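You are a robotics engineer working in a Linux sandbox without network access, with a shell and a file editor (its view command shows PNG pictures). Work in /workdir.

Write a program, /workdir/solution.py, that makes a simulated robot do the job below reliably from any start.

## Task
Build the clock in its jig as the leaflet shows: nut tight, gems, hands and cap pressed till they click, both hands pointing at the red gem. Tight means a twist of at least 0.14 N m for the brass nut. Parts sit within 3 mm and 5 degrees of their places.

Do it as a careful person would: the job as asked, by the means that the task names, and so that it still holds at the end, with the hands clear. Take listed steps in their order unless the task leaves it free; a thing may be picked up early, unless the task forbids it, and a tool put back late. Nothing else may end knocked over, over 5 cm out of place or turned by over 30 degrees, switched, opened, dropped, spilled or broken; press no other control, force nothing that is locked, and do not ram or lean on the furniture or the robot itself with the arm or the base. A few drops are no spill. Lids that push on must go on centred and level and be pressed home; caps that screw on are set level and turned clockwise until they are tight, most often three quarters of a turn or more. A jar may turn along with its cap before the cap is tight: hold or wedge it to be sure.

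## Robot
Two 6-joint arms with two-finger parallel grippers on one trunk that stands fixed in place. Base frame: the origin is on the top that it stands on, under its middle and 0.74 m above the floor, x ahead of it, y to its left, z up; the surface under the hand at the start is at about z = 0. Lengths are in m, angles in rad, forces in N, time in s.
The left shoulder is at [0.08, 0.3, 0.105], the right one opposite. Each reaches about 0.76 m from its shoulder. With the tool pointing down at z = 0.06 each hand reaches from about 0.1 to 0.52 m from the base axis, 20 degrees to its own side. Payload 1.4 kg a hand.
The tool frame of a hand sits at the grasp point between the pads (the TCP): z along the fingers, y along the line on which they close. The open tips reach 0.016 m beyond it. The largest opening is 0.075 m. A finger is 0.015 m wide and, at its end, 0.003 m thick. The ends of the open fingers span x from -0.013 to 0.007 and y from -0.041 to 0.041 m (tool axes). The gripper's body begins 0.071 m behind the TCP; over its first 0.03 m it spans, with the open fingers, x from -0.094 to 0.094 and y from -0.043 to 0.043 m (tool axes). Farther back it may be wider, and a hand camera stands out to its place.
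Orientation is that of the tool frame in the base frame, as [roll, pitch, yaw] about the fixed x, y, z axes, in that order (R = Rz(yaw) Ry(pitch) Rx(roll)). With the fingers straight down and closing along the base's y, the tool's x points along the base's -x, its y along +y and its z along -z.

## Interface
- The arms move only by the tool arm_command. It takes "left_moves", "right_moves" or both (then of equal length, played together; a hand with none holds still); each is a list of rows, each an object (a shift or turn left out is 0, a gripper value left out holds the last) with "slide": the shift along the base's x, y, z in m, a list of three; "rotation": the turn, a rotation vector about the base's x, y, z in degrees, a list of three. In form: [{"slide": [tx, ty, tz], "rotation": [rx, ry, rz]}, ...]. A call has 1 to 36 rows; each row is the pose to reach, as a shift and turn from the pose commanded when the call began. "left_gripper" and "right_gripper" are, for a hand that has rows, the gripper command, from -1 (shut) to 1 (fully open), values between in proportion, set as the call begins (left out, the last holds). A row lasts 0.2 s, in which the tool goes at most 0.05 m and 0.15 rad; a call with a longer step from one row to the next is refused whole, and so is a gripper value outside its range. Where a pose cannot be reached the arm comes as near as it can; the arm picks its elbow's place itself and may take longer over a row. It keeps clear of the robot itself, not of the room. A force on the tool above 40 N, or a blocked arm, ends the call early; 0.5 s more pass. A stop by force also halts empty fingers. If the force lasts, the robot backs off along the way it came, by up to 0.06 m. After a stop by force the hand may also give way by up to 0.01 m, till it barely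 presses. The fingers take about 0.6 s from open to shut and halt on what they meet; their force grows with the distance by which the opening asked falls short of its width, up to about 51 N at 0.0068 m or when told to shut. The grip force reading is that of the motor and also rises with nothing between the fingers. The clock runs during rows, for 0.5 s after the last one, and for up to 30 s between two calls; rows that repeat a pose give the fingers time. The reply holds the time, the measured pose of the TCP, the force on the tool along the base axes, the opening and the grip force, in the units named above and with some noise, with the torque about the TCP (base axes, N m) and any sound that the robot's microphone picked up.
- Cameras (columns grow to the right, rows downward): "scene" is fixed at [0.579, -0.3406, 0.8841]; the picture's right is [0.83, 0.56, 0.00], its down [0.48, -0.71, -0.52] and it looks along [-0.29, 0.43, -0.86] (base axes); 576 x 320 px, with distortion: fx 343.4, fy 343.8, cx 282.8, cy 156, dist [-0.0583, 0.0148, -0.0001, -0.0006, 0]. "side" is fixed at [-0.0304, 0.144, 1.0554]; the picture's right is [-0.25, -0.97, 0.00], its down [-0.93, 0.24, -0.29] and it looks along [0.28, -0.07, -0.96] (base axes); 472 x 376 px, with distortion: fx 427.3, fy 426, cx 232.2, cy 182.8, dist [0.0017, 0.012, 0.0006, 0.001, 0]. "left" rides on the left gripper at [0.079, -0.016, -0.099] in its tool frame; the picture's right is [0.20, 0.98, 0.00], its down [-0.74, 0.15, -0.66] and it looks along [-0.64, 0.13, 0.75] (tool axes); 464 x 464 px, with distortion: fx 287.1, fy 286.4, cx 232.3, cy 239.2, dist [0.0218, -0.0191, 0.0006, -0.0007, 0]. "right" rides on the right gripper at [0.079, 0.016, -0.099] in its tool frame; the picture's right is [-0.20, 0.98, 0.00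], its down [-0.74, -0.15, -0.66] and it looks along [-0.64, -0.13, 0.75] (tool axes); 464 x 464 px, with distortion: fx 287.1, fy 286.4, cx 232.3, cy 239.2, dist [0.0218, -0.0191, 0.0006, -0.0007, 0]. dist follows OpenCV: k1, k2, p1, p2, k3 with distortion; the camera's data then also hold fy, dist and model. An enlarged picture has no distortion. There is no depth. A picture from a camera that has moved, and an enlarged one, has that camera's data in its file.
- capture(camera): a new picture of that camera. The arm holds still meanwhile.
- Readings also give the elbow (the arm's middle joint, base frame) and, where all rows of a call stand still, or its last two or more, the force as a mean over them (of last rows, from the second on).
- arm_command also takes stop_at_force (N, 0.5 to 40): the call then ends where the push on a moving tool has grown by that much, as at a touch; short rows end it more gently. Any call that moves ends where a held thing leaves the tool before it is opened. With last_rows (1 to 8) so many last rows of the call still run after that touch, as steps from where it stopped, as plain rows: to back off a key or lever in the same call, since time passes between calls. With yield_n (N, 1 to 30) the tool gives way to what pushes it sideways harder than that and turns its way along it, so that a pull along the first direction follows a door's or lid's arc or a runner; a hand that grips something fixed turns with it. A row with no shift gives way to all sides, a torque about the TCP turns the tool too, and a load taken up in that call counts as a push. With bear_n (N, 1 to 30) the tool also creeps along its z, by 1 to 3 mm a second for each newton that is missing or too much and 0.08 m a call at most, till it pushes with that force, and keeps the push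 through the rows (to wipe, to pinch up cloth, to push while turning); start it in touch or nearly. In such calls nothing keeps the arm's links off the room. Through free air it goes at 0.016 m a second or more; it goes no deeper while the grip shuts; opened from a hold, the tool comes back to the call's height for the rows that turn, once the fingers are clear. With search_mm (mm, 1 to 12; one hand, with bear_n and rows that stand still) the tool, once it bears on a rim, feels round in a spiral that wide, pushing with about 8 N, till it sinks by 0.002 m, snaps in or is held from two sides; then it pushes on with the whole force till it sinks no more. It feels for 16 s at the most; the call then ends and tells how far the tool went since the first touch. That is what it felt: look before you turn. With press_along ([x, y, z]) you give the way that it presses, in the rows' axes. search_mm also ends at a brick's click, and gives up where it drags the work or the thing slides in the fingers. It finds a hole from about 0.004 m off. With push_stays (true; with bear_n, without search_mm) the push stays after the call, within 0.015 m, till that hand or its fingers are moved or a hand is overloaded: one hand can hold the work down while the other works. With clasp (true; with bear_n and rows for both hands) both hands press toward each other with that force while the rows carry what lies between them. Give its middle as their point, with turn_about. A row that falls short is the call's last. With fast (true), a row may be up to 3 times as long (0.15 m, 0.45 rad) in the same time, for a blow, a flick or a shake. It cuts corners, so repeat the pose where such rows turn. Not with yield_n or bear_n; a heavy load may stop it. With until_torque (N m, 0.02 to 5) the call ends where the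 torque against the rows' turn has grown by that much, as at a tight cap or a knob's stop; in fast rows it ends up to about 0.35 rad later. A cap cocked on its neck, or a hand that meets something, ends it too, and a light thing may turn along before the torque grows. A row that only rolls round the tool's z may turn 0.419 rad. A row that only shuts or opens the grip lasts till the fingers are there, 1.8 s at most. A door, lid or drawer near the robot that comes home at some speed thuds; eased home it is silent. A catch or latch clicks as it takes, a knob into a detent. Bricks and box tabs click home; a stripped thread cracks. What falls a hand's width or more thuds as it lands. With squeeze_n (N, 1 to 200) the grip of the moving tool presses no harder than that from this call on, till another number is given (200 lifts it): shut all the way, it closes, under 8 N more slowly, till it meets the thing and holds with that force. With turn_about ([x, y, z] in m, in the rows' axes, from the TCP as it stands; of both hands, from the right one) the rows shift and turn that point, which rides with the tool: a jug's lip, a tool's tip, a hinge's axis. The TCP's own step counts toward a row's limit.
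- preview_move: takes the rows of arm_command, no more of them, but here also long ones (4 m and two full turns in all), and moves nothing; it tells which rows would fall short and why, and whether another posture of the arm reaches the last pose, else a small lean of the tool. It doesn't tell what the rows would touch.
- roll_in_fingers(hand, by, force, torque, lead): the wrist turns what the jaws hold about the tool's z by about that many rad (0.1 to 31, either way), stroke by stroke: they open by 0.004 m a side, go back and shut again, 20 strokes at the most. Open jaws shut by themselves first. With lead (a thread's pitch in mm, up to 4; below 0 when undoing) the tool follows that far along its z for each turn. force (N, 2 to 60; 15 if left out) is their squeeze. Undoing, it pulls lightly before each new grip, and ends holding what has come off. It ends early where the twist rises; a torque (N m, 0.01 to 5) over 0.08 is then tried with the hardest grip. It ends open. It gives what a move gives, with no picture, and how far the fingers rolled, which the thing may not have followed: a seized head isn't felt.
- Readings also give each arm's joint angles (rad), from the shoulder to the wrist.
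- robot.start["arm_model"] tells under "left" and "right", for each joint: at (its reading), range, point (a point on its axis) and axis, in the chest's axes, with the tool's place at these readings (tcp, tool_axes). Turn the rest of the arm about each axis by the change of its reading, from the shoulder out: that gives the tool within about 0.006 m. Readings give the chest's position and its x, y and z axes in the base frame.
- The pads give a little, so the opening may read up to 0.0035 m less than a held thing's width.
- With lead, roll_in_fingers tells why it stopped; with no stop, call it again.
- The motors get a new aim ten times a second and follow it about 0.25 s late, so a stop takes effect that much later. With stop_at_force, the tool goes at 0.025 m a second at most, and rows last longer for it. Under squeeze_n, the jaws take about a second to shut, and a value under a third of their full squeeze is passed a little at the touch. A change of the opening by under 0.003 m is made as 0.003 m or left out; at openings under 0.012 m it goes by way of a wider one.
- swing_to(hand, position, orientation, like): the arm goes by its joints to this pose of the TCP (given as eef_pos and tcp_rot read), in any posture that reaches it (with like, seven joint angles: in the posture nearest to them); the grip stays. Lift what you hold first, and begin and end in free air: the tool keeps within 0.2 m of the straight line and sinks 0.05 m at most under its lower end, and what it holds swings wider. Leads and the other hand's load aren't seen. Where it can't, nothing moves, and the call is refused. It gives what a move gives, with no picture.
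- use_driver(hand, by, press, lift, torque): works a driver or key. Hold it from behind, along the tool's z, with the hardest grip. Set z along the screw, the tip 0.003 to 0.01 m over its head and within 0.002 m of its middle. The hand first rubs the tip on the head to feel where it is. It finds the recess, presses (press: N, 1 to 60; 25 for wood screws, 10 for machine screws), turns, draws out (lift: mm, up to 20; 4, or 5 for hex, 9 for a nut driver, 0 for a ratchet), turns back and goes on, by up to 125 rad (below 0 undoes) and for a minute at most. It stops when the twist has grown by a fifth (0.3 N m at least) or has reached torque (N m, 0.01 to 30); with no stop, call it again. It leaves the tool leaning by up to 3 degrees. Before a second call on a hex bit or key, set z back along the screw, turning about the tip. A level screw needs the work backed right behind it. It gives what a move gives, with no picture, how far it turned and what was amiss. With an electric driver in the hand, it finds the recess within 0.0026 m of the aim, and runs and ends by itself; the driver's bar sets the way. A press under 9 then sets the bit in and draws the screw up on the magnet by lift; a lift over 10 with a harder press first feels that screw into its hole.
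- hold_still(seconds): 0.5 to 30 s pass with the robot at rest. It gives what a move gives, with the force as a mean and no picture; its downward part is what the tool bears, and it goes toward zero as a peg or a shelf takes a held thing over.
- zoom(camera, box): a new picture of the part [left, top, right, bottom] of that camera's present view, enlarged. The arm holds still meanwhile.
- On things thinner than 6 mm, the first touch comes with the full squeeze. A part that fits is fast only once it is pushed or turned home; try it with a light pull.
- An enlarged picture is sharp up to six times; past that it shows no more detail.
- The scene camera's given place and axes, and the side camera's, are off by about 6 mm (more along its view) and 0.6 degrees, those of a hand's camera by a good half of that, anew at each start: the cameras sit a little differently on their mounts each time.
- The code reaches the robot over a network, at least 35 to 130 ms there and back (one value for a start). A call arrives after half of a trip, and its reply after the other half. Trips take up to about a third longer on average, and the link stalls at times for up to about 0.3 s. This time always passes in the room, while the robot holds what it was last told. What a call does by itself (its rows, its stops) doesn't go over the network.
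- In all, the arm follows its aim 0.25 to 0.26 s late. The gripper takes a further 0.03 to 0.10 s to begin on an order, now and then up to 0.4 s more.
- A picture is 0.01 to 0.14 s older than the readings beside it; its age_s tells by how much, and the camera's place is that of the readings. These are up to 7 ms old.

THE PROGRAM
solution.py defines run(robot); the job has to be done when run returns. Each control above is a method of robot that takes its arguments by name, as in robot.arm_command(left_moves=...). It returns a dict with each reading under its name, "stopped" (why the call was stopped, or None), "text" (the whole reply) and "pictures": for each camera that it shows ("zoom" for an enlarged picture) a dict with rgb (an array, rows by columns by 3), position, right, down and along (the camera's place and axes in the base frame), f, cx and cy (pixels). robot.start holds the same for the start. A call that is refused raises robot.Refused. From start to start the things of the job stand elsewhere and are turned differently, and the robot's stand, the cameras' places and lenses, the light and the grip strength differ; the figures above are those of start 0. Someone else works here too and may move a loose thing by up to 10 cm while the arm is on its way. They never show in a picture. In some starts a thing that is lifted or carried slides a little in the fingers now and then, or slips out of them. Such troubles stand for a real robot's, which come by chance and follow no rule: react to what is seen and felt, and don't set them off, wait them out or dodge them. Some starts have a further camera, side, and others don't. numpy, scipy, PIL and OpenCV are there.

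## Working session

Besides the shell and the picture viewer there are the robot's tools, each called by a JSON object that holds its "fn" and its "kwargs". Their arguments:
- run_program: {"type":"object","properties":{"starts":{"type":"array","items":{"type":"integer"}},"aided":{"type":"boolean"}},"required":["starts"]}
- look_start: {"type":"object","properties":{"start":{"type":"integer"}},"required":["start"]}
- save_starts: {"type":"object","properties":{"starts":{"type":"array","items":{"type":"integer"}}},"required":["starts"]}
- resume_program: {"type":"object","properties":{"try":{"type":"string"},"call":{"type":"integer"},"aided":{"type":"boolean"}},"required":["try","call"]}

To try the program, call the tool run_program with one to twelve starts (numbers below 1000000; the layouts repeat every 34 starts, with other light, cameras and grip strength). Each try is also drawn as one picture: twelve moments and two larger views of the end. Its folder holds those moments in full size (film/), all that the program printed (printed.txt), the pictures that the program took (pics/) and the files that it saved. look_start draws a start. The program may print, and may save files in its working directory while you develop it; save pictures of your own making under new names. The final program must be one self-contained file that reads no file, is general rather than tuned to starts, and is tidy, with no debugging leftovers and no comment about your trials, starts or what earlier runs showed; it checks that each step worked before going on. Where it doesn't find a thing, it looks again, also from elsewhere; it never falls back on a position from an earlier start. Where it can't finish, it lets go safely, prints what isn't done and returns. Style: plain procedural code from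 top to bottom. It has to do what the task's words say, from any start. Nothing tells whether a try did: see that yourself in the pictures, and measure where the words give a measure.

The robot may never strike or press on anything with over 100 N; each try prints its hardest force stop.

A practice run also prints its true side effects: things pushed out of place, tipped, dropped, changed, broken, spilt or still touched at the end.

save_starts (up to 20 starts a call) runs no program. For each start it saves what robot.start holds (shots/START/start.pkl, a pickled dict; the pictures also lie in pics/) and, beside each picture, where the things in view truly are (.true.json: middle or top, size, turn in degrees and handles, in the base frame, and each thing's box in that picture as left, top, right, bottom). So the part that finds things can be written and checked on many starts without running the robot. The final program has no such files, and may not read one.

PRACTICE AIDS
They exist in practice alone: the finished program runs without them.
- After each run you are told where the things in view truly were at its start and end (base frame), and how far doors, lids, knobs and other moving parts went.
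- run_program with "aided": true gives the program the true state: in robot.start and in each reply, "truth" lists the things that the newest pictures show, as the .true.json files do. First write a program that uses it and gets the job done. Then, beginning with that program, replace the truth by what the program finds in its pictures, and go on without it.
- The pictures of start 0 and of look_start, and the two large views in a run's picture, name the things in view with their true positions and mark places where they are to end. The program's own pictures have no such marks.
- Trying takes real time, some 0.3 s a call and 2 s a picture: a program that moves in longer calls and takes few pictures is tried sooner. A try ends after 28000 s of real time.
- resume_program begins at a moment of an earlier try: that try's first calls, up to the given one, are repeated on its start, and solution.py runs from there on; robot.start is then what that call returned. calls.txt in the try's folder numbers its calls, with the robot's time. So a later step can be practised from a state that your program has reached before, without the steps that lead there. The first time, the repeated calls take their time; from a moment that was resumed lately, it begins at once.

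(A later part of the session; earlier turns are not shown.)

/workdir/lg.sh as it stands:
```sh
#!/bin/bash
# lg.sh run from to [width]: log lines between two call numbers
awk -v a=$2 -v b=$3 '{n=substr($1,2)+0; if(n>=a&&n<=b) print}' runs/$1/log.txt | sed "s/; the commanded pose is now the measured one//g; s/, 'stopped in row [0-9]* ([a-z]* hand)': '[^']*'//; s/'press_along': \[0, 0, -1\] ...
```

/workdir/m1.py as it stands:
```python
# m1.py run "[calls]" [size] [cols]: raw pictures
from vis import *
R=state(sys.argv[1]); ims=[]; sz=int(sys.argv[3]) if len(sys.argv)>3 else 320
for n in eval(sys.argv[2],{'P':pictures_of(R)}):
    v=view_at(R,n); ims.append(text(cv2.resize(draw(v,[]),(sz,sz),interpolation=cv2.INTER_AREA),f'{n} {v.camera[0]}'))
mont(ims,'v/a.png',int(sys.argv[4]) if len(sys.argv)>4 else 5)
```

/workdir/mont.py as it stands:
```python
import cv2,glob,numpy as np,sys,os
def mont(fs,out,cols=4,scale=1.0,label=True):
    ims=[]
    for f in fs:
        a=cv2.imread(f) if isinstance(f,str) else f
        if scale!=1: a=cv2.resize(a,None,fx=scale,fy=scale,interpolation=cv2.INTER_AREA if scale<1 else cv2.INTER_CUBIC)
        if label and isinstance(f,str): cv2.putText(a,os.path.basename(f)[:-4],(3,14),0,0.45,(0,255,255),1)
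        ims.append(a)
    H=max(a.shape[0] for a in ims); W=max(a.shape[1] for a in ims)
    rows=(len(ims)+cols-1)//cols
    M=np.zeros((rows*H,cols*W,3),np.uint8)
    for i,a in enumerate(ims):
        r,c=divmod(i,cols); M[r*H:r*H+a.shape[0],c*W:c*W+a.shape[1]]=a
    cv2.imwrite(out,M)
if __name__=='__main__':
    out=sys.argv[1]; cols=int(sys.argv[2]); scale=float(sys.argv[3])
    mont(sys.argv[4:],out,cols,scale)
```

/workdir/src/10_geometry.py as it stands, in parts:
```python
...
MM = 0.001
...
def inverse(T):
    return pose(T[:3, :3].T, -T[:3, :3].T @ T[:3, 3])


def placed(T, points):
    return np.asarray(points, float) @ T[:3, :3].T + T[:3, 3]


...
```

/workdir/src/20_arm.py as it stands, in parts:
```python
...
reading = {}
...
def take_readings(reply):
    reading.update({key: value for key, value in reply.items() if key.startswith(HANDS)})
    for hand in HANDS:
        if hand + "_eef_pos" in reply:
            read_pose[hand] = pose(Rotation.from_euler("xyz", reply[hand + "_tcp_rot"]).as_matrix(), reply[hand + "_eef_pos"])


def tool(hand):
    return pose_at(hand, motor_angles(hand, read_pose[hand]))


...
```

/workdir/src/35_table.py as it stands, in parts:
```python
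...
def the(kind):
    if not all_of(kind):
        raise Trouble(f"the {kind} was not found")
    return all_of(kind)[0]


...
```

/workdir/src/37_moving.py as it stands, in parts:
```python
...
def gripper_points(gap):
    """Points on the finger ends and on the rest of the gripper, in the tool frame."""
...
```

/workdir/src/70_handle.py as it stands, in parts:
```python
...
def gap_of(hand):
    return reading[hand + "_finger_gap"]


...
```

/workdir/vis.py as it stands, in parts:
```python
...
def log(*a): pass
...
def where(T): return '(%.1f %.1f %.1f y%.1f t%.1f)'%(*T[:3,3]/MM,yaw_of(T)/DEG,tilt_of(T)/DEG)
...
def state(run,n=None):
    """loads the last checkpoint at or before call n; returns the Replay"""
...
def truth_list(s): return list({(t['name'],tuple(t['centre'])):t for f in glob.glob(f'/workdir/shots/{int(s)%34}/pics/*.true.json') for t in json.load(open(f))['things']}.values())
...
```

```bash
cd /workdir && grep -n "CHECKPOINT\|TROUBLE\|STOPPED" runs/029_start0/log.txt | cut -c1-150 | tail -22; grep survey runs/029_start0/log.txt | head -1 | cut -c1-1500; python3 -c "
from vis import *
for t in truth_list(0): print(t['name'],t['centre'],t.get('size'),t.get('turn_deg', t.get('turn')))
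"
```

```text
66:[155 358s] TROUBLE nut stopped in row 4 (right hand): the held thing left the tool; the commanded pose is now the measured one
76:[181 410s] CHECKPOINT nut on
92:[243 922s] CHECKPOINT nut
110:[269 993s] CHECKPOINT red gem
135:[297 1138s] CHECKPOINT blue gem
155:[325 1213s] CHECKPOINT blue gem
173:[351 1297s] CHECKPOINT blue gem
189:[375 1370s] CHECKPOINT green gem
205:[401 1446s] CHECKPOINT green gem
221:[424 1531s] CHECKPOINT green gem
242:[452 1702s] CHECKPOINT green gem
274:[488 1879s] TROUBLE pink gem the pink gem is not home
290:[509 1935s] CHECKPOINT pink gem
310:[535 2082s] TROUBLE in set_in the pink gem does not find its way in True
311:[535 2082s] TROUBLE pink gem the pink gem does not find its way in
323:[549 2120s] CHECKPOINT pink gem
330:[561 2143s] TROUBLE pink gem something is in the way of the right hand
331:[562 2145s] TROUBLE pink gem the pink gem cannot reach its seat as it is held
334:[569 2155s] TROUBLE pink gem something is in the way of the right hand
335:[570 2157s] TROUBLE pink gem the pink gem cannot reach its seat as it is held
338:[576 2166s] TROUBLE pink gem something is in the way of the right hand
339:[576 2166s] STOPPED the pink gem could not be set in
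[42 148s] survey [('base', '(323.5 132.1 0.0 y0.5 t0.0)'), ('tray', '(280.8 -104.2 0.0 y0.7 t0.0)'), ('dial', '(310.6 432.8 30.0 y14.1 t0.0)'), ('board', '(443.8 -117.6 0.0 y0.6 t0.0)'), ('blue gem', '(357.2 -100.0 4.0 y1.7 t0.2)'), ('rubber washer', '(410.5 -34.4 18.1 y3.6 t0.4)'), ('pink gem', '(240.3 -83.9 12.0 y-1.9 t0.2)'), ('pink gem', '(310.2 -273.3 4.1 y-128.4 t30.7)'), ('pink gem', '(280.1 -44.0 12.0 y-3.0 t0.3)'), ('nut', '(410.3 -132.9 18.0 y-0.2 t0.1)'), ('green gem', '(241.4 -123.9 12.0 y6.5 t0.3)'), ('steel washer', '(410.0 -83.4 18.0 y6.0 t0.2)'), ('pink gem', '(321.3 -123.6 12.0 y1.4 t0.0)'), ('green gem', '(280.7 -84.2 12.0 y1.0 t0.3)'), ('green gem', '(350.6 -229.2 4.1 y6.0 t30.8)'), ('blue gem', '(320.6 -83.2 12.0 y0.9 t0.1)'), ('red gem', '(258.8 -221.6 4.0 y-1.9 t0.1)'), ('cap', '(394.6 -205.3 8.0 y7.0 t0.1)'), ('minute hand', '(469.4 -127.5 18.0 y-89.5 t0.1)'), ('blue gem', '(155.6 -42.9 4.1 y8.1 t30.9)'), ('movement', '(164.4 71.1 0.0 y2.4 t0.1)'), ('hour hand', '(468.7 -28.7 18.0 y-90.1 t0.1)'), ('green gem', '(446.9 41.5 4.0 y-6.8 t0.0)')]
clock movement [0.172, 0.071, 0.027] [0.054, 0.06, 0.054] None
rubber washer [0.422, -0.035, 0.02] [0.024, 0.024, 0.004] None
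clock dial [0.325, 0.429, 0.032] [0.19, 0.19, 0.004] None
steel washer [0.422, -0.085, 0.019] [0.022, 0.022, 0.002] None
brass nut [0.422, -0.135, 0.022] [0.022, 0.022, 0.008] None
hour hand [0.482, -0.048, 0.022] [0.014, 0.049, 0.008] None
minute hand [0.482, -0.158, 0.022] [0.014, 0.069, 0.008] None
centre cap [0.407, -0.207, 0.014] [0.013, 0.013, 0.012] None
green gem [0.292, -0.085, 0.017] [0.016, 0.016, 0.017] None
pink gem [0.332, -0.125, 0.017] [0.016, 0.016, 0.017] None
blue gem [0.171, -0.041, 0.008] [0.016, 0.016, 0.017] None
green gem [0.365, -0.231, 0.008] [0.016, 0.016, 0.017] None
pink gem [0.319, -0.276, 0.008] [0.016, 0.016, 0.017] None
blue gem [0.332, -0.085, 0.017] [0.016, 0.016, 0.017] None
green gem [0.252, -0.125, 0.017] [0.016, 0.016, 0.017] None
pink gem [0.292, -0.045, 0.017] [0.016, 0.016, 0.017] None
```

```bash
cd /workdir && ls runs/029_start0 runs/029_start0/film | head -60
```

```text
runs/029_start0:
calls.txt
film
film.png
log.txt
pics
printed.txt
rec.pkl
solution.py
state_120.pkl
state_128.pkl
state_148.pkl
state_181.pkl
state_243.pkl
state_269.pkl
state_297.pkl
state_325.pkl
state_351.pkl
state_375.pkl
state_401.pkl
state_42.pkl
state_424.pkl
state_452.pkl
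state_509.pkl
state_549.pkl
state_62.pkl
state_86.pkl

runs/029_start0/film:
00_0s.png
01_48s.png
02_89s.png
03_127s.png
04_188s.png
05_270s.png
06_378s.png
07_543s.png
08_759s.png
09_893s.png
10_1047s.png
11_1211s.png
```

```bash
cd /workdir && ./lg.sh 029_start0 549 590 220; python3 m1.py 029_start0 "[p for p in P if p>549]" 300 5
```

```text
[549 2120s] lies pink gem (-0.5 0.0 0.8 y3.1 t0.2) 0.69 0.77
[549 2120s] placed True
[549 2120s] CHECKPOINT pink gem
[549 2121s] plan pink gem (310.2 -273.3 4.1 y-128.4 t30.7) right (311.9 -271.2 20.2 y-128.5 t160.7) lean -50.0 direct False 2.15
[551 2125s] inspect right pink gem (308.6 -274.0 3.8 y-102.7 t30.8) q 0.74 s 0.68 moved [-1.4,-0.8,-0.3] sunk 0.33
[554 2129s] gap 14.7 r[0.3,-0.5,-0.3] s[1.2,0.0,-0.3]
[556 2131s] in hand pink gem q 0.77 s 0.62 r[-0.1,-0.3,-0.3] s[-0.9,0.1,0.2] [-1.1,0.1,13.1]
[556 2131s] lay (146.4 18.3 19.3 y166.0 t145.0) (141.4 19.7 4.2 y-176.8 t20.7)
[558 2139s] in hand pink gem q 0.89 s 0.8 r[0.1,-0.2,0.3] s[-0.2,-0.0,0.2] [-1.3,0.1,13.3]
[561 2143s] TROUBLE pink gem something is in the way of the right hand
[562 2145s] TROUBLE pink gem the pink gem cannot reach its seat as it is held
[563 2147s] lay (146.4 18.3 19.6 y166.0 t145.0) (141.4 19.7 4.2 y-176.9 t20.9)
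[566 2150s] in hand pink gem q 0.89 s 0.8 r[-0.0,0.0,0.0] s[-0.0,-0.0,0.1] [-1.3,0.1,13.4]
[569 2155s] TROUBLE pink gem something is in the way of the right hand
[570 2157s] TROUBLE pink gem the pink gem cannot reach its seat as it is held
[571 2159s] lay (146.4 18.3 19.7 y166.0 t145.0) (141.4 19.7 4.2 y-177.0 t20.9)
[573 2161s] in hand pink gem q 0.88 s 0.8 r[-0.0,-0.0,0.1] s[-0.0,-0.0,0.0] [-1.4,0.1,13.4]
[576 2166s] TROUBLE pink gem something is in the way of the right hand
[576 2166s] STOPPED the pink gem could not be set in
[577 2168s] lay (146.4 18.3 19.7 y166.0 t145.0) (141.4 19.7 4.2 y-177.0 t20.9)
[579 2169s] in hand pink gem q 0.88 s 0.8 r[-0.1,0.0,-0.0] s[-0.0,0.0,0.0] [-1.4,0.1,13.4]
```

View /workdir/runs/029_start0/film.png

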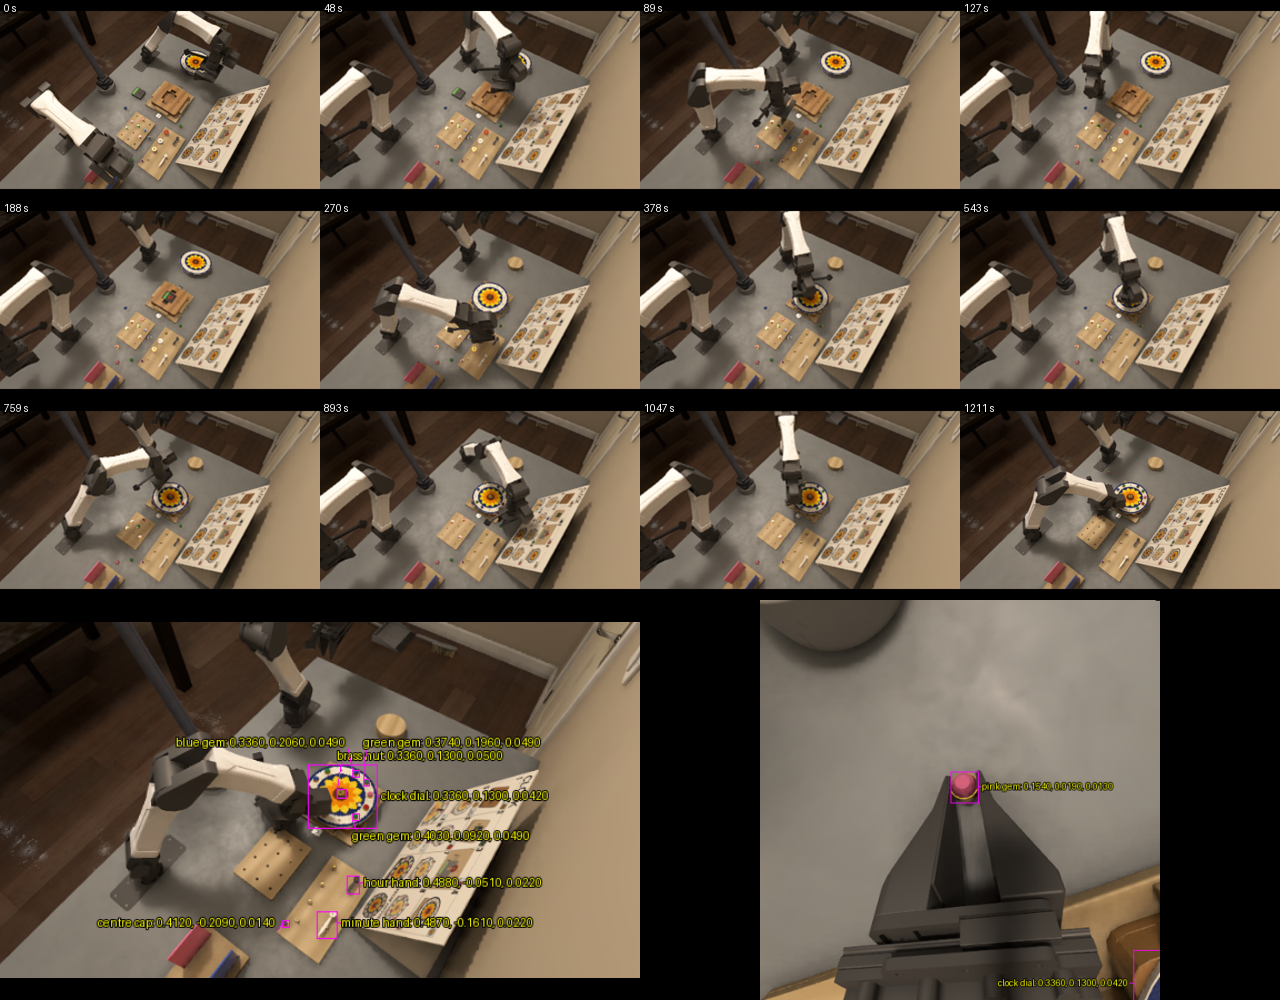

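```bash
cd /workdir && cat > g1.py <<'E'
from vis import *
for run,ck,n in (('029_start0',549,561),('029_start14',None,None)):
    R=state(run,ck)
    if n is None:
        import re
        n=[int(l[1:].split()[0]) for l in open(f'runs/{run}/log.txt') if 'in the way of the right hand' in l][0]; R=state(run,n)
    for c in R.calls[:n]:
        if isinstance(c[2],dict): take_readings(c[2])
    T=tool('right'); print(run,n,where(T),reading['right_contact_force'],reading['right_wrist_torque'],gap_of('right'))
    ends,rest=gripper_points(gap_of('right'))
    tr=the('tray').T; print('tray',where(tr))
    for p,q in zip(rest,placed(inverse(tr)@T,rest)):
        if q[2]<0.04: print((p/MM).round(0),(q/MM).round(1))
    print('tips',placed(inverse(tr)@T,[0,0,.016])/MM)
    for k in range(n-5,n+1):
        c=R.calls[k-1]
        if c[0]=='arm_command': take_readings(c[2]); print(k,where(tool('right')),c[2]['right_contact_force'],c[2]['right_wrist_torque'])
E
python3 g1.py
```

```text
029_start0 561 (144.6 17.0 23.3 y164.8 t144.1) [3.3, -0.4, 23.1] [-1.07, -2.35, 0.18] 0.0146
tray (280.8 -104.2 0.0 y0.7 t0.0)
[-53.  20. -35.] [-68.2 125.7  20.3]
[-53. -20. -35.] [-78.8  86.5  20.9]
[-23.  22. -35.] [-91.  134.3  37.8]
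[-23. -22. -35.] [-102.7   91.2   38.5]
[-53.  20. -58.] [-55.1 122.4  38.9]
[-53. -20. -58.] [-65.7  83.3  39.6]
[-94.  11. -62.] [-23.2 104.1  18.3]
[-94. -11. -62.] [-29.1  82.3  18.6]
[-94.  25. -71.] [-14.5 116.   25.3]
[-94.  25. -86.] [ -6.  113.9  37.5]
[-94.   0. -71.] [-21.   91.9  25.7]
[-94.   0. -86.] [-12.5  89.8  37.9]
[-94. -25. -71.] [-27.6  67.8  26.2]
[-94. -25. -86.] [-19.1  65.7  38.3]
[-70.  43. -71.] [-28.5 138.7  39.1]
[-70.   0. -71.] [-39.8  97.2  39.8]
tips [-143.8   125.05   10.32]
557 (147.1 15.9 43.4 y167.2 t145.5) [-0.7, 0.2, 0.8] [-0.05, -0.04, 0.02]
559 (145.1 16.2 23.7 y165.5 t144.8) [0.9, -0.2, 10.5] [-0.47, -1.06, 0.1]
560 (145.0 17.5 23.4 y165.4 t144.6) [3.5, 0.6, 19.5] [-0.89, -1.93, 0.22]
561 (144.6 17.0 23.3 y164.8 t144.1) [3.3, -0.4, 23.1] [-1.07, -2.35, 0.18]
029_start14 342 (147.2 24.5 20.5 y150.7 t144.8) [3.7, -1.9, 23.0] [-1.71, -2.0, 0.16] 0.0148
tray (274.6 -108.0 0.0 y-0.1 t0.0)
[-53.  20. -35.] [-62.2 119.5  18.4]
[-53. -20. -35.] [-81.9  83.8  18.7]
[-23.  22. -35.] [-82.6 133.2  35.7]
[-23. -22. -35.] [-104.2   94.    36. ]
[-53.  20. -58.] [-50.5 113.2  37.2]
[-53. -20. -58.] [-70.2  77.5  37.5]
[-94.  11. -62.] [-23.6  87.9  16.9]
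[-94. -11. -62.] [-34.6  67.9  17.1]
[-94.  25. -71.] [-12.4  97.3  24.2]
[-94.  25. -86.] [-4.8 93.2 36.4]
[-94.   0. -71.] [-24.5  75.4  24.4]
[-94.   0. -86.] [-16.9  71.4  36.7]
[-94. -25. -71.] [-36.6  53.6  24.6]
[-94. -25. -86.] [-29.   49.5  36.9]
[-70.  43. -71.] [-20.8 122.7  37.9]
[-70.   0. -71.] [-41.6  85.   38.2]
[-70. -43. -71.] [-62.4  47.4  38.6]
tips [-135.7   136.66    7.4 ]
338 (149.0 24.6 43.0 y151.7 t145.6) [-0.3, -0.3, 1.6] [0.01, 0.0, 0.01]
340 (147.6 24.0 21.1 y151.0 t145.2) [1.5, -0.1, 11.9] [-0.83, -1.05, 0.08]
341 (147.5 24.4 21.1 y150.8 t144.9) [2.7, -1.1, 17.9] [-1.27, -1.53, 0.07]
342 (147.2 24.5 20.5 y150.7 t144.8) [3.7, -1.9, 23.0] [-1.71, -2.0, 0.16]
```

```bash
cd /workdir && grep -n "CHECKPOINT\|TROUBLE\|STOPPED" runs/029_start1/log.txt | cut -c1-150 | tail -12; n=$(grep CHECKPOINT runs/029_start1/log.txt | tail -1 | sed 's/\[//; s/ .*//'); ./lg.sh 029_start1 $n 999 200 | head -70
```

```text
94:[268 1044s] CHECKPOINT nut
114:[295 1112s] CHECKPOINT red gem
134:[320 1239s] TROUBLE in set_in the blue gem does not find its way in True
135:[320 1239s] TROUBLE blue gem the blue gem does not find its way in
147:[332 1273s] CHECKPOINT blue gem
163:[354 1330s] CHECKPOINT blue gem
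170:[364 1347s] TROUBLE blue gem stopped in row 6 (left hand): the held thing left the tool; the commanded pose is now the measured one
233:[479 1694s] TROUBLE blue gem the blue gem could not be gripped
250:[507 1764s] TROUBLE blue gem the blue gem lies where it cannot be gripped
251:[507 1765s] TROUBLE blue gem the blue gem lies where it cannot be gripped
252:[507 1765s] TROUBLE blue gem the blue gem lies where it cannot be gripped
253:[507 1765s] STOPPED the blue gem could not be set in
[354 1330s] lies blue gem (0.0 1.5 2.3 y-6.0 t0.8) 0.6 0.75
[354 1330s] placed True
[354 1330s] CHECKPOINT blue gem
[354 1331s] plan blue gem (111.3 -38.7 4.1 y-175.6 t31.0) left (113.1 -38.6 19.4 y4.3 t161.0) lean 50.0 direct False 1.92
[356 1336s] inspect left blue gem (108.7 -38.6 2.1 y-177.9 t30.2) q 0.67 s 0.84 moved [-2.5,0.1,-2.0] sunk 2.02
[361 1342s] gap 14.8 r[-0.1,-0.0,-0.6] s[0.4,-1.6,-0.5]
[363 1344s] in hand blue gem q 0.77 s 0.56 r[-0.2,-2.0,0.4] s[1.0,0.1,-2.1] [1.7,0.1,10.6]
[363 1344s] lay (138.4 25.3 17.3 y105.9 t140.0) (139.9 20.5 4.1 y-79.1 t8.1)
[364 1347s]   > arm_command {} {'stopped': 'stopped in row 6 (left hand): the held thing left the tool'}
[364 1347s] TROUBLE blue gem stopped in row 6 (left hand): the held thing left the tool
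[368 1353s] search ['blue gem','gem'] [120.0,5.6,0.0] 1 [('blue gem','(169.3 -18.5 8.0 y-4.4 t90.0)')]
[368 1353s] plan blue gem (169.3 -18.5 8.0 y-4.4 t90.0) right (164.0 -19.2 20.4 y7.6 t175.0) lean 85.0 direct False 2.75
[374 1373s] inspect right blue gem (173.5 -19.5 9.3 y-67.6 t90.8) q 0.79 s 0.92 moved [4.2,-1.1,1.2] sunk -1.19
[379 1379s] gap 14.4 r[0.2,0.0,-0.1] s[0.1,0.7,0.4]
[381 1382s] in hand blue gem q 0.65 s 0.48 r[0.1,1.6,-0.2] s[-0.6,-0.0,0.7] [-0.6,-0.0,12.8]
[381 1382s] lay (137.9 11.5 17.5 y-104.0 t140.0) (139.3 17.2 5.4 y80.1 t46.7)
[383 1391s] in hand blue gem q 0.46 s 0.17 r[-0.0,-0.1,-0.2] s[-0.3,-0.0,0.4] [-1.0,-0.0,13.2]
[387 1397s] inspect failed blue gem None
[388 1399s] inspect failed blue gem None
[392 1423s] search ['blue gem','gem'] [160.0,5.6,0.0] 1 []
[396 1446s] search ['blue gem','gem'] [160.0,-34.4,0.0] 1 []
[400 1470s] search ['blue gem','gem'] [160.0,85.6,0.0] 1 []
[402 1479s] search ['blue gem','gem'] [40.0,5.6,30.0] 1 []
[404 1486s] search ['blue gem','gem'] [200.0,85.6,0.0] 1 [('blue gem','(294.8 159.6 55.8 y-3.8 t118.0)'),('blue gem','(341.3 84.1 49.1 y-37.7 t31.0)')]
[404 1487s] plan blue gem (341.3 84.1 49.1 y-37.7 t31.0) left (345.7 80.7 67.6 y142.3 t179.0) lean 30.0 direct True 0.77
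[406 1495s] inspect failed blue gem None
[407 1498s] inspect failed blue gem None
[409 1503s] search ['blue gem','gem'] [360.0,85.6,45.0] 1 [('blue gem','(294.8 159.6 55.8 y-3.8 t118.0)')]
[411 1507s] search ['blue gem','gem'] [280.0,85.6,45.0] 1 [('blue gem','(294.8 159.6 55.8 y-3.8 t118.0)'),('gem','(343.0 174.3 57.1 y136.8 t134.0)')]
[411 1508s] plan blue gem (294.8 159.6 55.8 y-3.8 t118.0) left (283.8 160.3 63.9 y176.2 t142.0) lean -80.0 direct False 2.92
[413 1515s] inspect failed blue gem None
[414 1519s] inspect failed blue gem None
[416 1524s] search ['blue gem','gem'] [280.0,165.6,45.0] 1 [('gem','(343.0 174.3 57.1 y136.8 t134.0)')]
[418 1528s] search ['blue gem','gem'] [320.0,125.6,45.0] 1 [('gem','(343.0 174.3 57.1 y136.8 t134.0)')]
[420 1532s] search ['blue gem','gem'] [240.0,205.6,0.0] 1 [('gem','(343.0 174.3 57.1 y136.8 t134.0)')]
[422 1537s] search ['blue gem','gem'] [360.0,85.6,45.0] 1 [('gem','(343.0 174.3 57.1 y136.8 t134.0)')]
[424 1543s] search ['blue gem','gem'] [200.0,85.6,0.0] 1 [('gem','(343.0 174.3 57.1 y136.8 t134.0)'),('blue gem','(341.7 83.9 49.1 y-33.2 t31.0)')]
[424 1543s] plan blue gem (341.7 83.9 49.1 y-33.2 t31.0) left (346.4 80.8 67.6 y146.7 t179.0) lean 30.0 direct True 0.78
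[426 1551s] inspect failed blue gem None
[427 1554s] inspect failed blue gem None
[429 1558s] search ['blue gem','gem'] [360.0,85.6,45.0] 1 [('gem','(343.0 174.3 57.1 y136.8 t134.0)')]
[431 1562s] search ['blue gem','gem'] [280.0,85.6,45.0] 1 [('gem','(343.0 174.3 57.1 y136.8 t134.0)')]
[433 1567s] search ['blue gem','gem'] [440.0,45.6,0.0] 1 [('gem','(343.0 174.3 57.1 y136.8 t134.0)')]
[435 1573s] search ['blue gem','gem'] [240.0,125.6,0.0] 1 [('gem','(343.0 174.3 57.1 y136.8 t134.0)')]
[435 1573s] plan gem (343.0 174.3 57.1 y136.8 t134.0) left (346.7 170.8 66.6 y136.9 t171.0) lean 125.0 direct False 3.89
[437 1579s] inspect failed gem None
[438 1582s] inspect failed gem (0.3753193295523323,np.float64(0.7839225963899804))
[440 1587s] search ['gem','gem'] [360.0,165.6,45.0] 1 []
[442 1590s] search ['gem','gem'] [280.0,165.6,45.0] 1 []
[444 1594s] search ['gem','gem'] [400.0,125.6,45.0] 1 []
[446 1599s] search ['gem','gem'] [240.0,205.6,0.0] 1 []
[448 1604s] search ['blue gem','gem'] [200.0,85.6,0.0] 1 [('blue gem','(296.4 159.6 57.1 y-1.1 t133.9)'),('blue gem','(340.7 83.5 49.1 y-30.9 t31.0)')]
[448 1605s] plan blue gem (340.7 83.5 49.1 y-30.9 t31.0) left (345.4 80.6 67.6 y149.0 t179.0) lean 30.0 direct True 0.78
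[450 1612s] inspect failed blue gem None
[451 1616s] inspect failed blue gem None
[453 1621s] search ['blue gem','gem'] [360.0,85.6,45.0] 1 [('blue gem','(296.4 159.6 57.1 y-1.1 t133.9)')]
[455 1626s] search ['blue gem','gem'] [280.0,85.6,45.0] 1 [('blue gem','(296.4 159.6 57.1 y-1.1 t133.9)'),('gem','(342.8 174.3 57.1 y138.5 t134.0)')]
[455 1627s] plan blue gem (296.4 159.6 57.1 y-1.1 t133.9) left (285.9 159.8 64.2 y178.9 t141.1) lean -95.0 direct False 3.32
[457 1635s] inspect failed blue gem None
[458 1638s] inspect failed blue gem None
[460 1644s] search ['blue gem','gem'] [280.0,165.6,45.0] 1 [('gem','(342.8 174.3 57.1 y138.5 t134.0)')]
[462 1649s] search ['blue gem','gem'] [320.0,125.6,45.0] 1 [('gem','(342.8 174.3 57.1 y138.5 t134.0)')]
[464 1653s] search ['blue gem','gem'] [240.0,205.6,0.0] 1 [('gem','(342.8 174.3 57.1 y138.5 t134.0)')]
[466 1658s] search ['blue gem','gem'] [360.0,85.6,45.0] 1 [('gem','(342.8 174.3 57.1 y138.5 t134.0)')]
[468 1663s] search ['blue gem','gem'] [200.0,85.6,0.0] 1 [('gem','(342.8 174.3 57.1 y138.5 t134.0)'),('blue gem','(295.3 159.7 55.8 y-5.2 t118.0)'),('blue gem','(342.2 84.1 49.1 y-34.7 t31.0)')]
[468 1664s] plan blue gem (342.2 84.1 49.1 y-34.7 t31.0) left (346.8 80.9 67.6 y145.3 t179.0) lean 30.0 direct True 0.78
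[470 1671s] inspect failed blue gem None
[471 1674s] inspect failed blue gem None
[473 1679s] search ['blue gem','gem'] [360.0,85.6,45.0] 1 [('gem','(342.8 174.3 57.1 y138.5 t134.0)'),('blue gem','(295.3 159.7 55.8 y-5.2 t118.0)')]
[475 1683s] search ['blue gem','gem'] [280.0,85.6,45.0] 1 [('gem','(342.8 174.3 57.1 y138.5 t134.0)'),('blue gem','(295.3 159.7 55.8 y-5.2 t118.0)')]
```

```bash
cd /workdir && python3 m1.py 029_start1 "[p for p in P if 355<p<403]" 300 5; cat > g2.py <<'E'
from vis import *
run=sys.argv[1]; a,b=int(sys.argv[2]),int(sys.argv[3]); R=state(run,a)
for c in R.calls[:a-1]:
    if isinstance(c[2],dict): take_readings(c[2])
for k in range(a,b+1):
    c=R.calls[k-1]
    if not isinstance(c[2],dict): print(k,c); continue
    take_readings(c[2])
    if c[0]=='arm_command':
        h='left' if 'left_moves' in c[1] else 'right'; rows=c[1][h+'_moves']
        print(k,h[0],len(rows),(np.array(rows[-1]['slide'])/MM).round(1),{x:y for x,y in c[1].items() if 'moves' not in x and x!='press_along'},where(tool(h)),c[2][h+'_contact_force'],c[2][h+'_wrist_torque'],round(gap_of(h)/MM,1),c[2].get('heard') or '',(c[2]['stopped'] or '')[:60])
    else: print(k,c[0])
E
python3 g2.py 029_start1 357 388
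```

```text
357 l 4 [ -4.8   0.5 -13.2] {} (109.2 -36.8 29.4 y6.3 t160.0) [0.2, -1.1, 0.7] [0.02, -0.05, -0.06] 24.4  
358 l 3 [ 1.4 -1.5 -0.1] {} (110.6 -38.5 29.4 y7.0 t160.0) [0.2, -0.1, 0.5] [0.04, -0.04, -0.04] 24.4  
359 l 4 [ -0.1   0.  -11.9] {} (109.4 -39.7 19.4 y7.5 t160.1) [0.9, 0.4, 0.2] [0.01, 0.0, -0.06] 24.4  
360 l 3 [ 1.2  1.3 -2. ] {} (110.5 -37.8 17.8 y7.7 t160.1) [0.1, -0.9, 5.5] [0.11, 0.01, -0.01] 24.4  
361 l 3 [0. 0. 0.] {'squeeze_n': 200, 'left_gripper': -1.0} (110.3 -36.7 17.8 y7.9 t160.1) [1.9, 0.7, 3.8] [0.03, -0.02, 0.0] 14.8  
362 l 4 [ 0.3  0.3 21.9] {} (111.2 -38.2 35.7 y7.8 t160.1) [0.1, -0.9, -0.3] [-0.01, 0.0, 0.0] 14.6  
363 zoom
364 l 23 [23.8 59.7 -1.5] {} (125.4 -11.7 41.1 y32.4 t162.6) [1.8, -1.4, 0.2] [-0.01, 0.02, -0.05] 0.0  stopped in row 6 (left hand): the held thing left the tool; 
365 l 3 [0. 0. 0.] {'squeeze_n': 200, 'left_gripper': -0.33333333333333326} (126.4 -12.8 41.3 y32.9 t162.6) [-0.1, 0.7, -0.5] [0.02, -0.05, 0.03] 25.0  
366 l 5 [ 0.5  0.4 29.9] {} (127.5 -11.8 69.2 y32.9 t162.7) [0.1, 0.1, -0.3] [-0.02, -0.02, 0.03] 25.0  
367 l 18 [-2.9  6.6 40.8] {} (122.4 -4.4 110.7 y100.3 t179.1) [-1.5, 3.8, -0.9] [-0.03, -0.01, -0.02] 25.0  
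368 capture
369 l 36 [-62.8 457.6  48.5] {} (54.0 469.4 166.4 y-91.5 t165.3) [0.7, 1.6, 0.9] [0.05, 0.02, 0.01] 25.0  
370 l 1 [0. 0. 0.] {} (54.0 469.4 166.4 y-91.5 t165.3) [0.7, 0.7, 1.2] [0.03, 0.09, 0.01] 25.0  
371 r 36 [203.1  99.6  11.7] {} (264.9 -367.5 175.8 y-132.2 t155.0) [-0.8, -0.2, -0.5] [0.07, 0.06, 0.0] 24.6  
372 r 36 [-102.   344.3  -35.4] {} (164.3 -16.4 143.3 y4.6 t157.5) [0.6, 0.9, 0.2] [-0.03, 0.0, -0.04] 24.6  
373 r 7 [ -1.   -5.6 -98.2] {} (163.0 -19.3 43.9 y7.5 t174.9) [-1.1, -1.1, 0.8] [-0.02, 0.03, -0.04] 24.6  
374 zoom
375 r 4 [  3.6   1.1 -10.4] {} (165.2 -18.9 32.7 y8.7 t174.7) [-0.4, -0.3, 1.6] [-0.01, -0.02, -0.01] 24.6  
376 r 3 [ 2.9 -1.4  0.9] {} (168.3 -19.6 33.3 y8.8 t174.1) [-1.8, 0.4, 0.8] [-0.01, 0.06, -0.01] 24.6  
377 r 4 [ -0.2  -0.8 -11.6] {} (169.2 -21.8 21.9 y8.7 t174.1) [-1.3, -0.6, 0.8] [-0.01, 0.04, 0.0] 24.6  
378 r 3 [-1.1  1.4 -0.2] {} (168.5 -21.4 21.1 y8.8 t174.2) [0.1, -2.6, 0.2] [-0.01, 0.01, 0.0] 24.6  
379 r 3 [0. 0. 0.] {'squeeze_n': 200, 'right_gripper': -1.0} (168.0 -21.1 21.2 y8.9 t174.2) [-1.1, -1.7, 0.3] [-0.05, 0.02, 0.06] 14.4  
380 r 4 [ 0.1  0.  21.8] {} (169.3 -18.1 42.8 y8.7 t174.0) [0.0, -1.6, -1.4] [0.05, 0.03, -0.02] 14.4  
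381 zoom
382 r 29 [-36.5  35.9  -2.6] {} (136.9 10.8 38.7 y-102.9 t140.6) [-1.0, -1.7, 0.3] [-0.01, 0.01, 0.01] 14.4  
383 zoom
384 r 5 [  1.8   1.6 -20.2] {} (138.7 13.1 18.7 y-104.1 t140.2) [0.5, 0.0, 1.9] [-0.06, -0.01, 0.01] 14.6  
385 r 3 [0. 0. 0.] {'squeeze_n': 200, 'right_gripper': -0.33333333333333326} (139.6 12.8 18.6 y-104.1 t140.2) [-0.7, -4.0, 5.1] [-0.04, 0.03, 0.03] 24.4  
386 r 4 [ 0.1  0.  21.8] {} (139.5 15.6 39.9 y-104.2 t139.5) [0.2, -0.5, -1.7] [0.05, -0.08, -0.05] 24.4  
387 zoom
388 zoom
```

View /workdir/v/a.png

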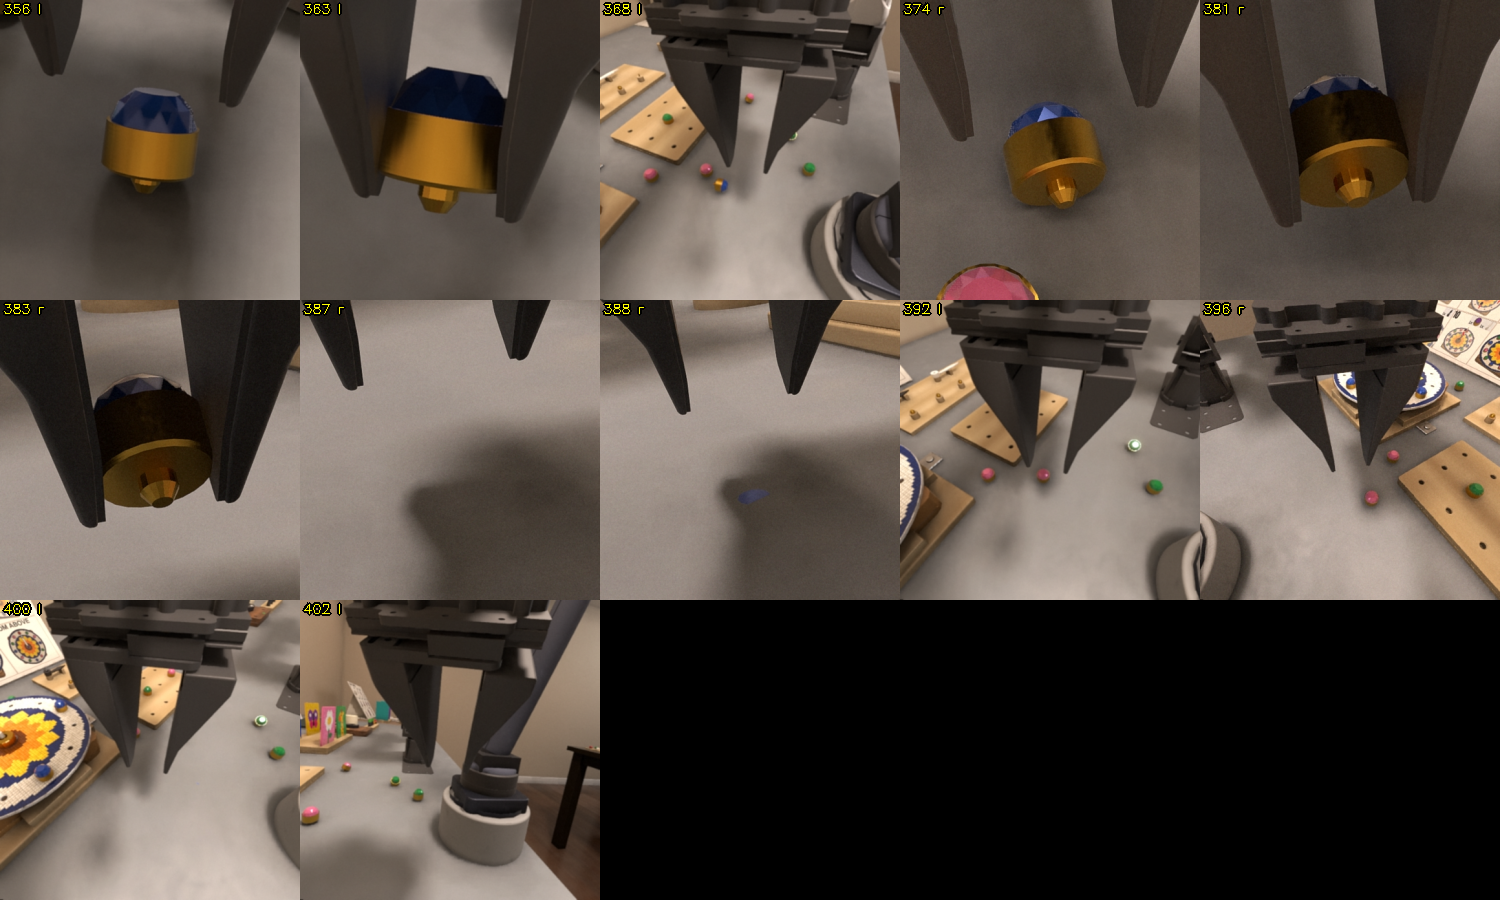

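```bash
cd /workdir && for s in 2 9; do echo == $s; grep "CHECKPOINT\|TROUBLE\|STOPPED" runs/029_start$s/log.txt | cut -c1-130 | tail -14;  grep " survey \[" runs/029_start$s/log.txt | head -1 | tr -d "'" | cut -c1-1200; done; grep -h " lay (" runs/029_*/log.txt | wc -l; grep -c " lay (" runs/029_*/log.txt
```

```text
== 2
[240 774s] CHECKPOINT nut
[268 838s] CHECKPOINT red gem
[308 1067s] CHECKPOINT blue gem
[328 1113s] CHECKPOINT blue gem
[354 1185s] CHECKPOINT blue gem
[374 1233s] CHECKPOINT green gem
[397 1293s] CHECKPOINT green gem
[417 1340s] CHECKPOINT green gem
[417 1340s] TROUBLE green gem the green gem lies where it cannot be gripped
[418 1341s] TROUBLE green gem the green gem lies where it cannot be gripped
[418 1341s] TROUBLE green gem the green gem lies where it cannot be gripped
[418 1342s] TROUBLE green gem the green gem lies where it cannot be gripped
[418 1342s] TROUBLE green gem the green gem lies where it cannot be gripped
[418 1342s] STOPPED the green gem could not be set in
[41 146s] survey [(base, (336.8 227.5 0.0 y-0.1 t0.0)), (tray, (292.3 -8.7 0.0 y0.0 t0.0)), (dial, (371.0 521.0 30.0 y-7.6 t0.0)), (board, (455.8 -22.9 0.0 y-0.0 t0.0)), (pink gem, (373.5 -14.2 4.1 y-22.9 t30.7)), (rubber washer, (422.9 61.7 18.0 y-2.0 t0.1)), (pink gem, (292.1 51.5 12.0 y0.3 t0.1)), (steel washer, (423.0 12.0 18.0 y-0.3 t0.1)), (red gem, (292.2 -29.1 12.0 y-9.7 t0.3)), (nut, (422.1 -38.2 18.0 y-4.4 t0.1)), (green gem, (293.3 12.2 12.0 y-4.8 t0.3)), (blue gem, (362.7 -85.6 4.0 y3.9 t0.2)), (green gem, (392.8 -191.0 4.1 y125.9 t31.0)), (green gem, (331.9 51.4 12.0 y-4.8 t0.1)), (blue gem, (444.5 121.1 4.0 y-1.5 t0.1)), (green gem, (165.8 30.9 4.0 y2.4 t0.1)), (minute hand, (481.3 -33.3 18.0 y-90.2 t0.2)), (pink gem, (186.0 95.8 4.0 y3.2 t0.1)), (cap, (461.0 -161.9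 0.0 y0.6 t0.1)), (pink gem, (108.7 -24.3 4.0 y-0.9 t0.1)), (hour hand, (481.4 65.4 18.0 y-90.4 t0.1))]
== 9
[380 1555s] TROUBLE in set_in the blue gem does not find its way in True
[380 1555s] TROUBLE blue gem the blue gem does not find its way in
[411 1675s] CHECKPOINT blue gem
[434 1736s] CHECKPOINT blue gem
[457 1798s] CHECKPOINT blue gem
[487 1886s] CHECKPOINT green gem
[512 2018s] CHECKPOINT green gem
[534 2078s] CHECKPOINT green gem
[566 2144s] TROUBLE green gem the green gem lies where it cannot be gripped
[566 2144s] TROUBLE green gem the green gem lies where it cannot be gripped
[566 2144s] TROUBLE green gem the green gem lies where it cannot be gripped
[566 2144s] TROUBLE green gem the green gem lies where it cannot be gripped
[566 2145s] TROUBLE green gem the green gem lies where it cannot be gripped
[566 2145s] STOPPED the green gem could not be set in
[42 141s] survey [(base, (349.8 112.7 0.0 y-3.2 t0.0)), (tray, (292.7 -120.4 0.0 y-3.1 t0.0)), (dial, (329.4 386.1 30.0 y19.6 t0.0)), (board, (448.3 -195.7 0.0 y5.6 t0.0)), (rubber washer, (408.5 -114.5 18.0 y0.7 t0.2)), (pink gem, (331.0 -142.4 12.0 y0.3 t0.1)), (pink gem, (254.7 -98.6 12.0 y-1.6 t0.3)), (green gem, (341.1 -29.7 4.0 y-0.0 t0.1)), (steel washer, (413.2 -164.1 18.0 y-1.6 t0.1)), (green gem, (167.8 -173.4 4.0 y-2.3 t0.1)), (movement, (154.4 121.5 0.1 y-148.3 t0.2)), (minute hand, (477.1 -202.4 18.0 y-84.0 t0.1)), (pink gem, (209.4 -225.8 4.0 y2.2 t0.2)), (hour hand, (467.2 -103.7 18.0 y-85.3 t0.2)), (blue gem, (333.0 -102.1 12.0 y0.4 t0.1)), (green gem, (193.2 -100.8 4.0 y-2.3 t0.1)), (green gem, (153.0 -97.5 4.0 y1.2 t0.1)), (nut, (416.8 -215.1 18.0 y7.4 t0.1)), (blue gem, (285.7 -243.5 4.0 y-3.3 t0.1)), (red gem, (154.0 -53.6 4.0 y3.7 t0.2)), (gem, (511.4 115.0 12.1 y-156.7 t134.0)), (pink gem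, (212.3 -9.9 4.0 y0.6 t0.1)), (blue gem, (139.9 1.2 4.1 y-62.8 t30.9))]
19
runs/029_start0/log.txt:4
runs/029_start1/log.txt:2
runs/029_start14/log.txt:4
runs/029_start19/log.txt:0
runs/029_start2/log.txt:0
runs/029_start20/log.txt:3
runs/029_start25/log.txt:1
runs/029_start3/log.txt:2
runs/029_start6/log.txt:1
runs/029_start9/log.txt:2
```

```bash
cd /workdir && python3 -c "
from mont import mont
import cv2,glob
ims=[]
for s in (2,9):
    f=sorted(glob.glob(f'shots/{s}/pics/*scene.png'))[0]; ims.append(cv2.resize(cv2.imread(f),None,fx=1.3,fy=1.3))
for s in (2,9):
    im=cv2.imread(f'runs/029_start{s}/film.png'); ims.append(cv2.resize(im[620:980,:640],(749,416)))
mont(ims,'v/a.png',2)"
```

```text
(no output)
```

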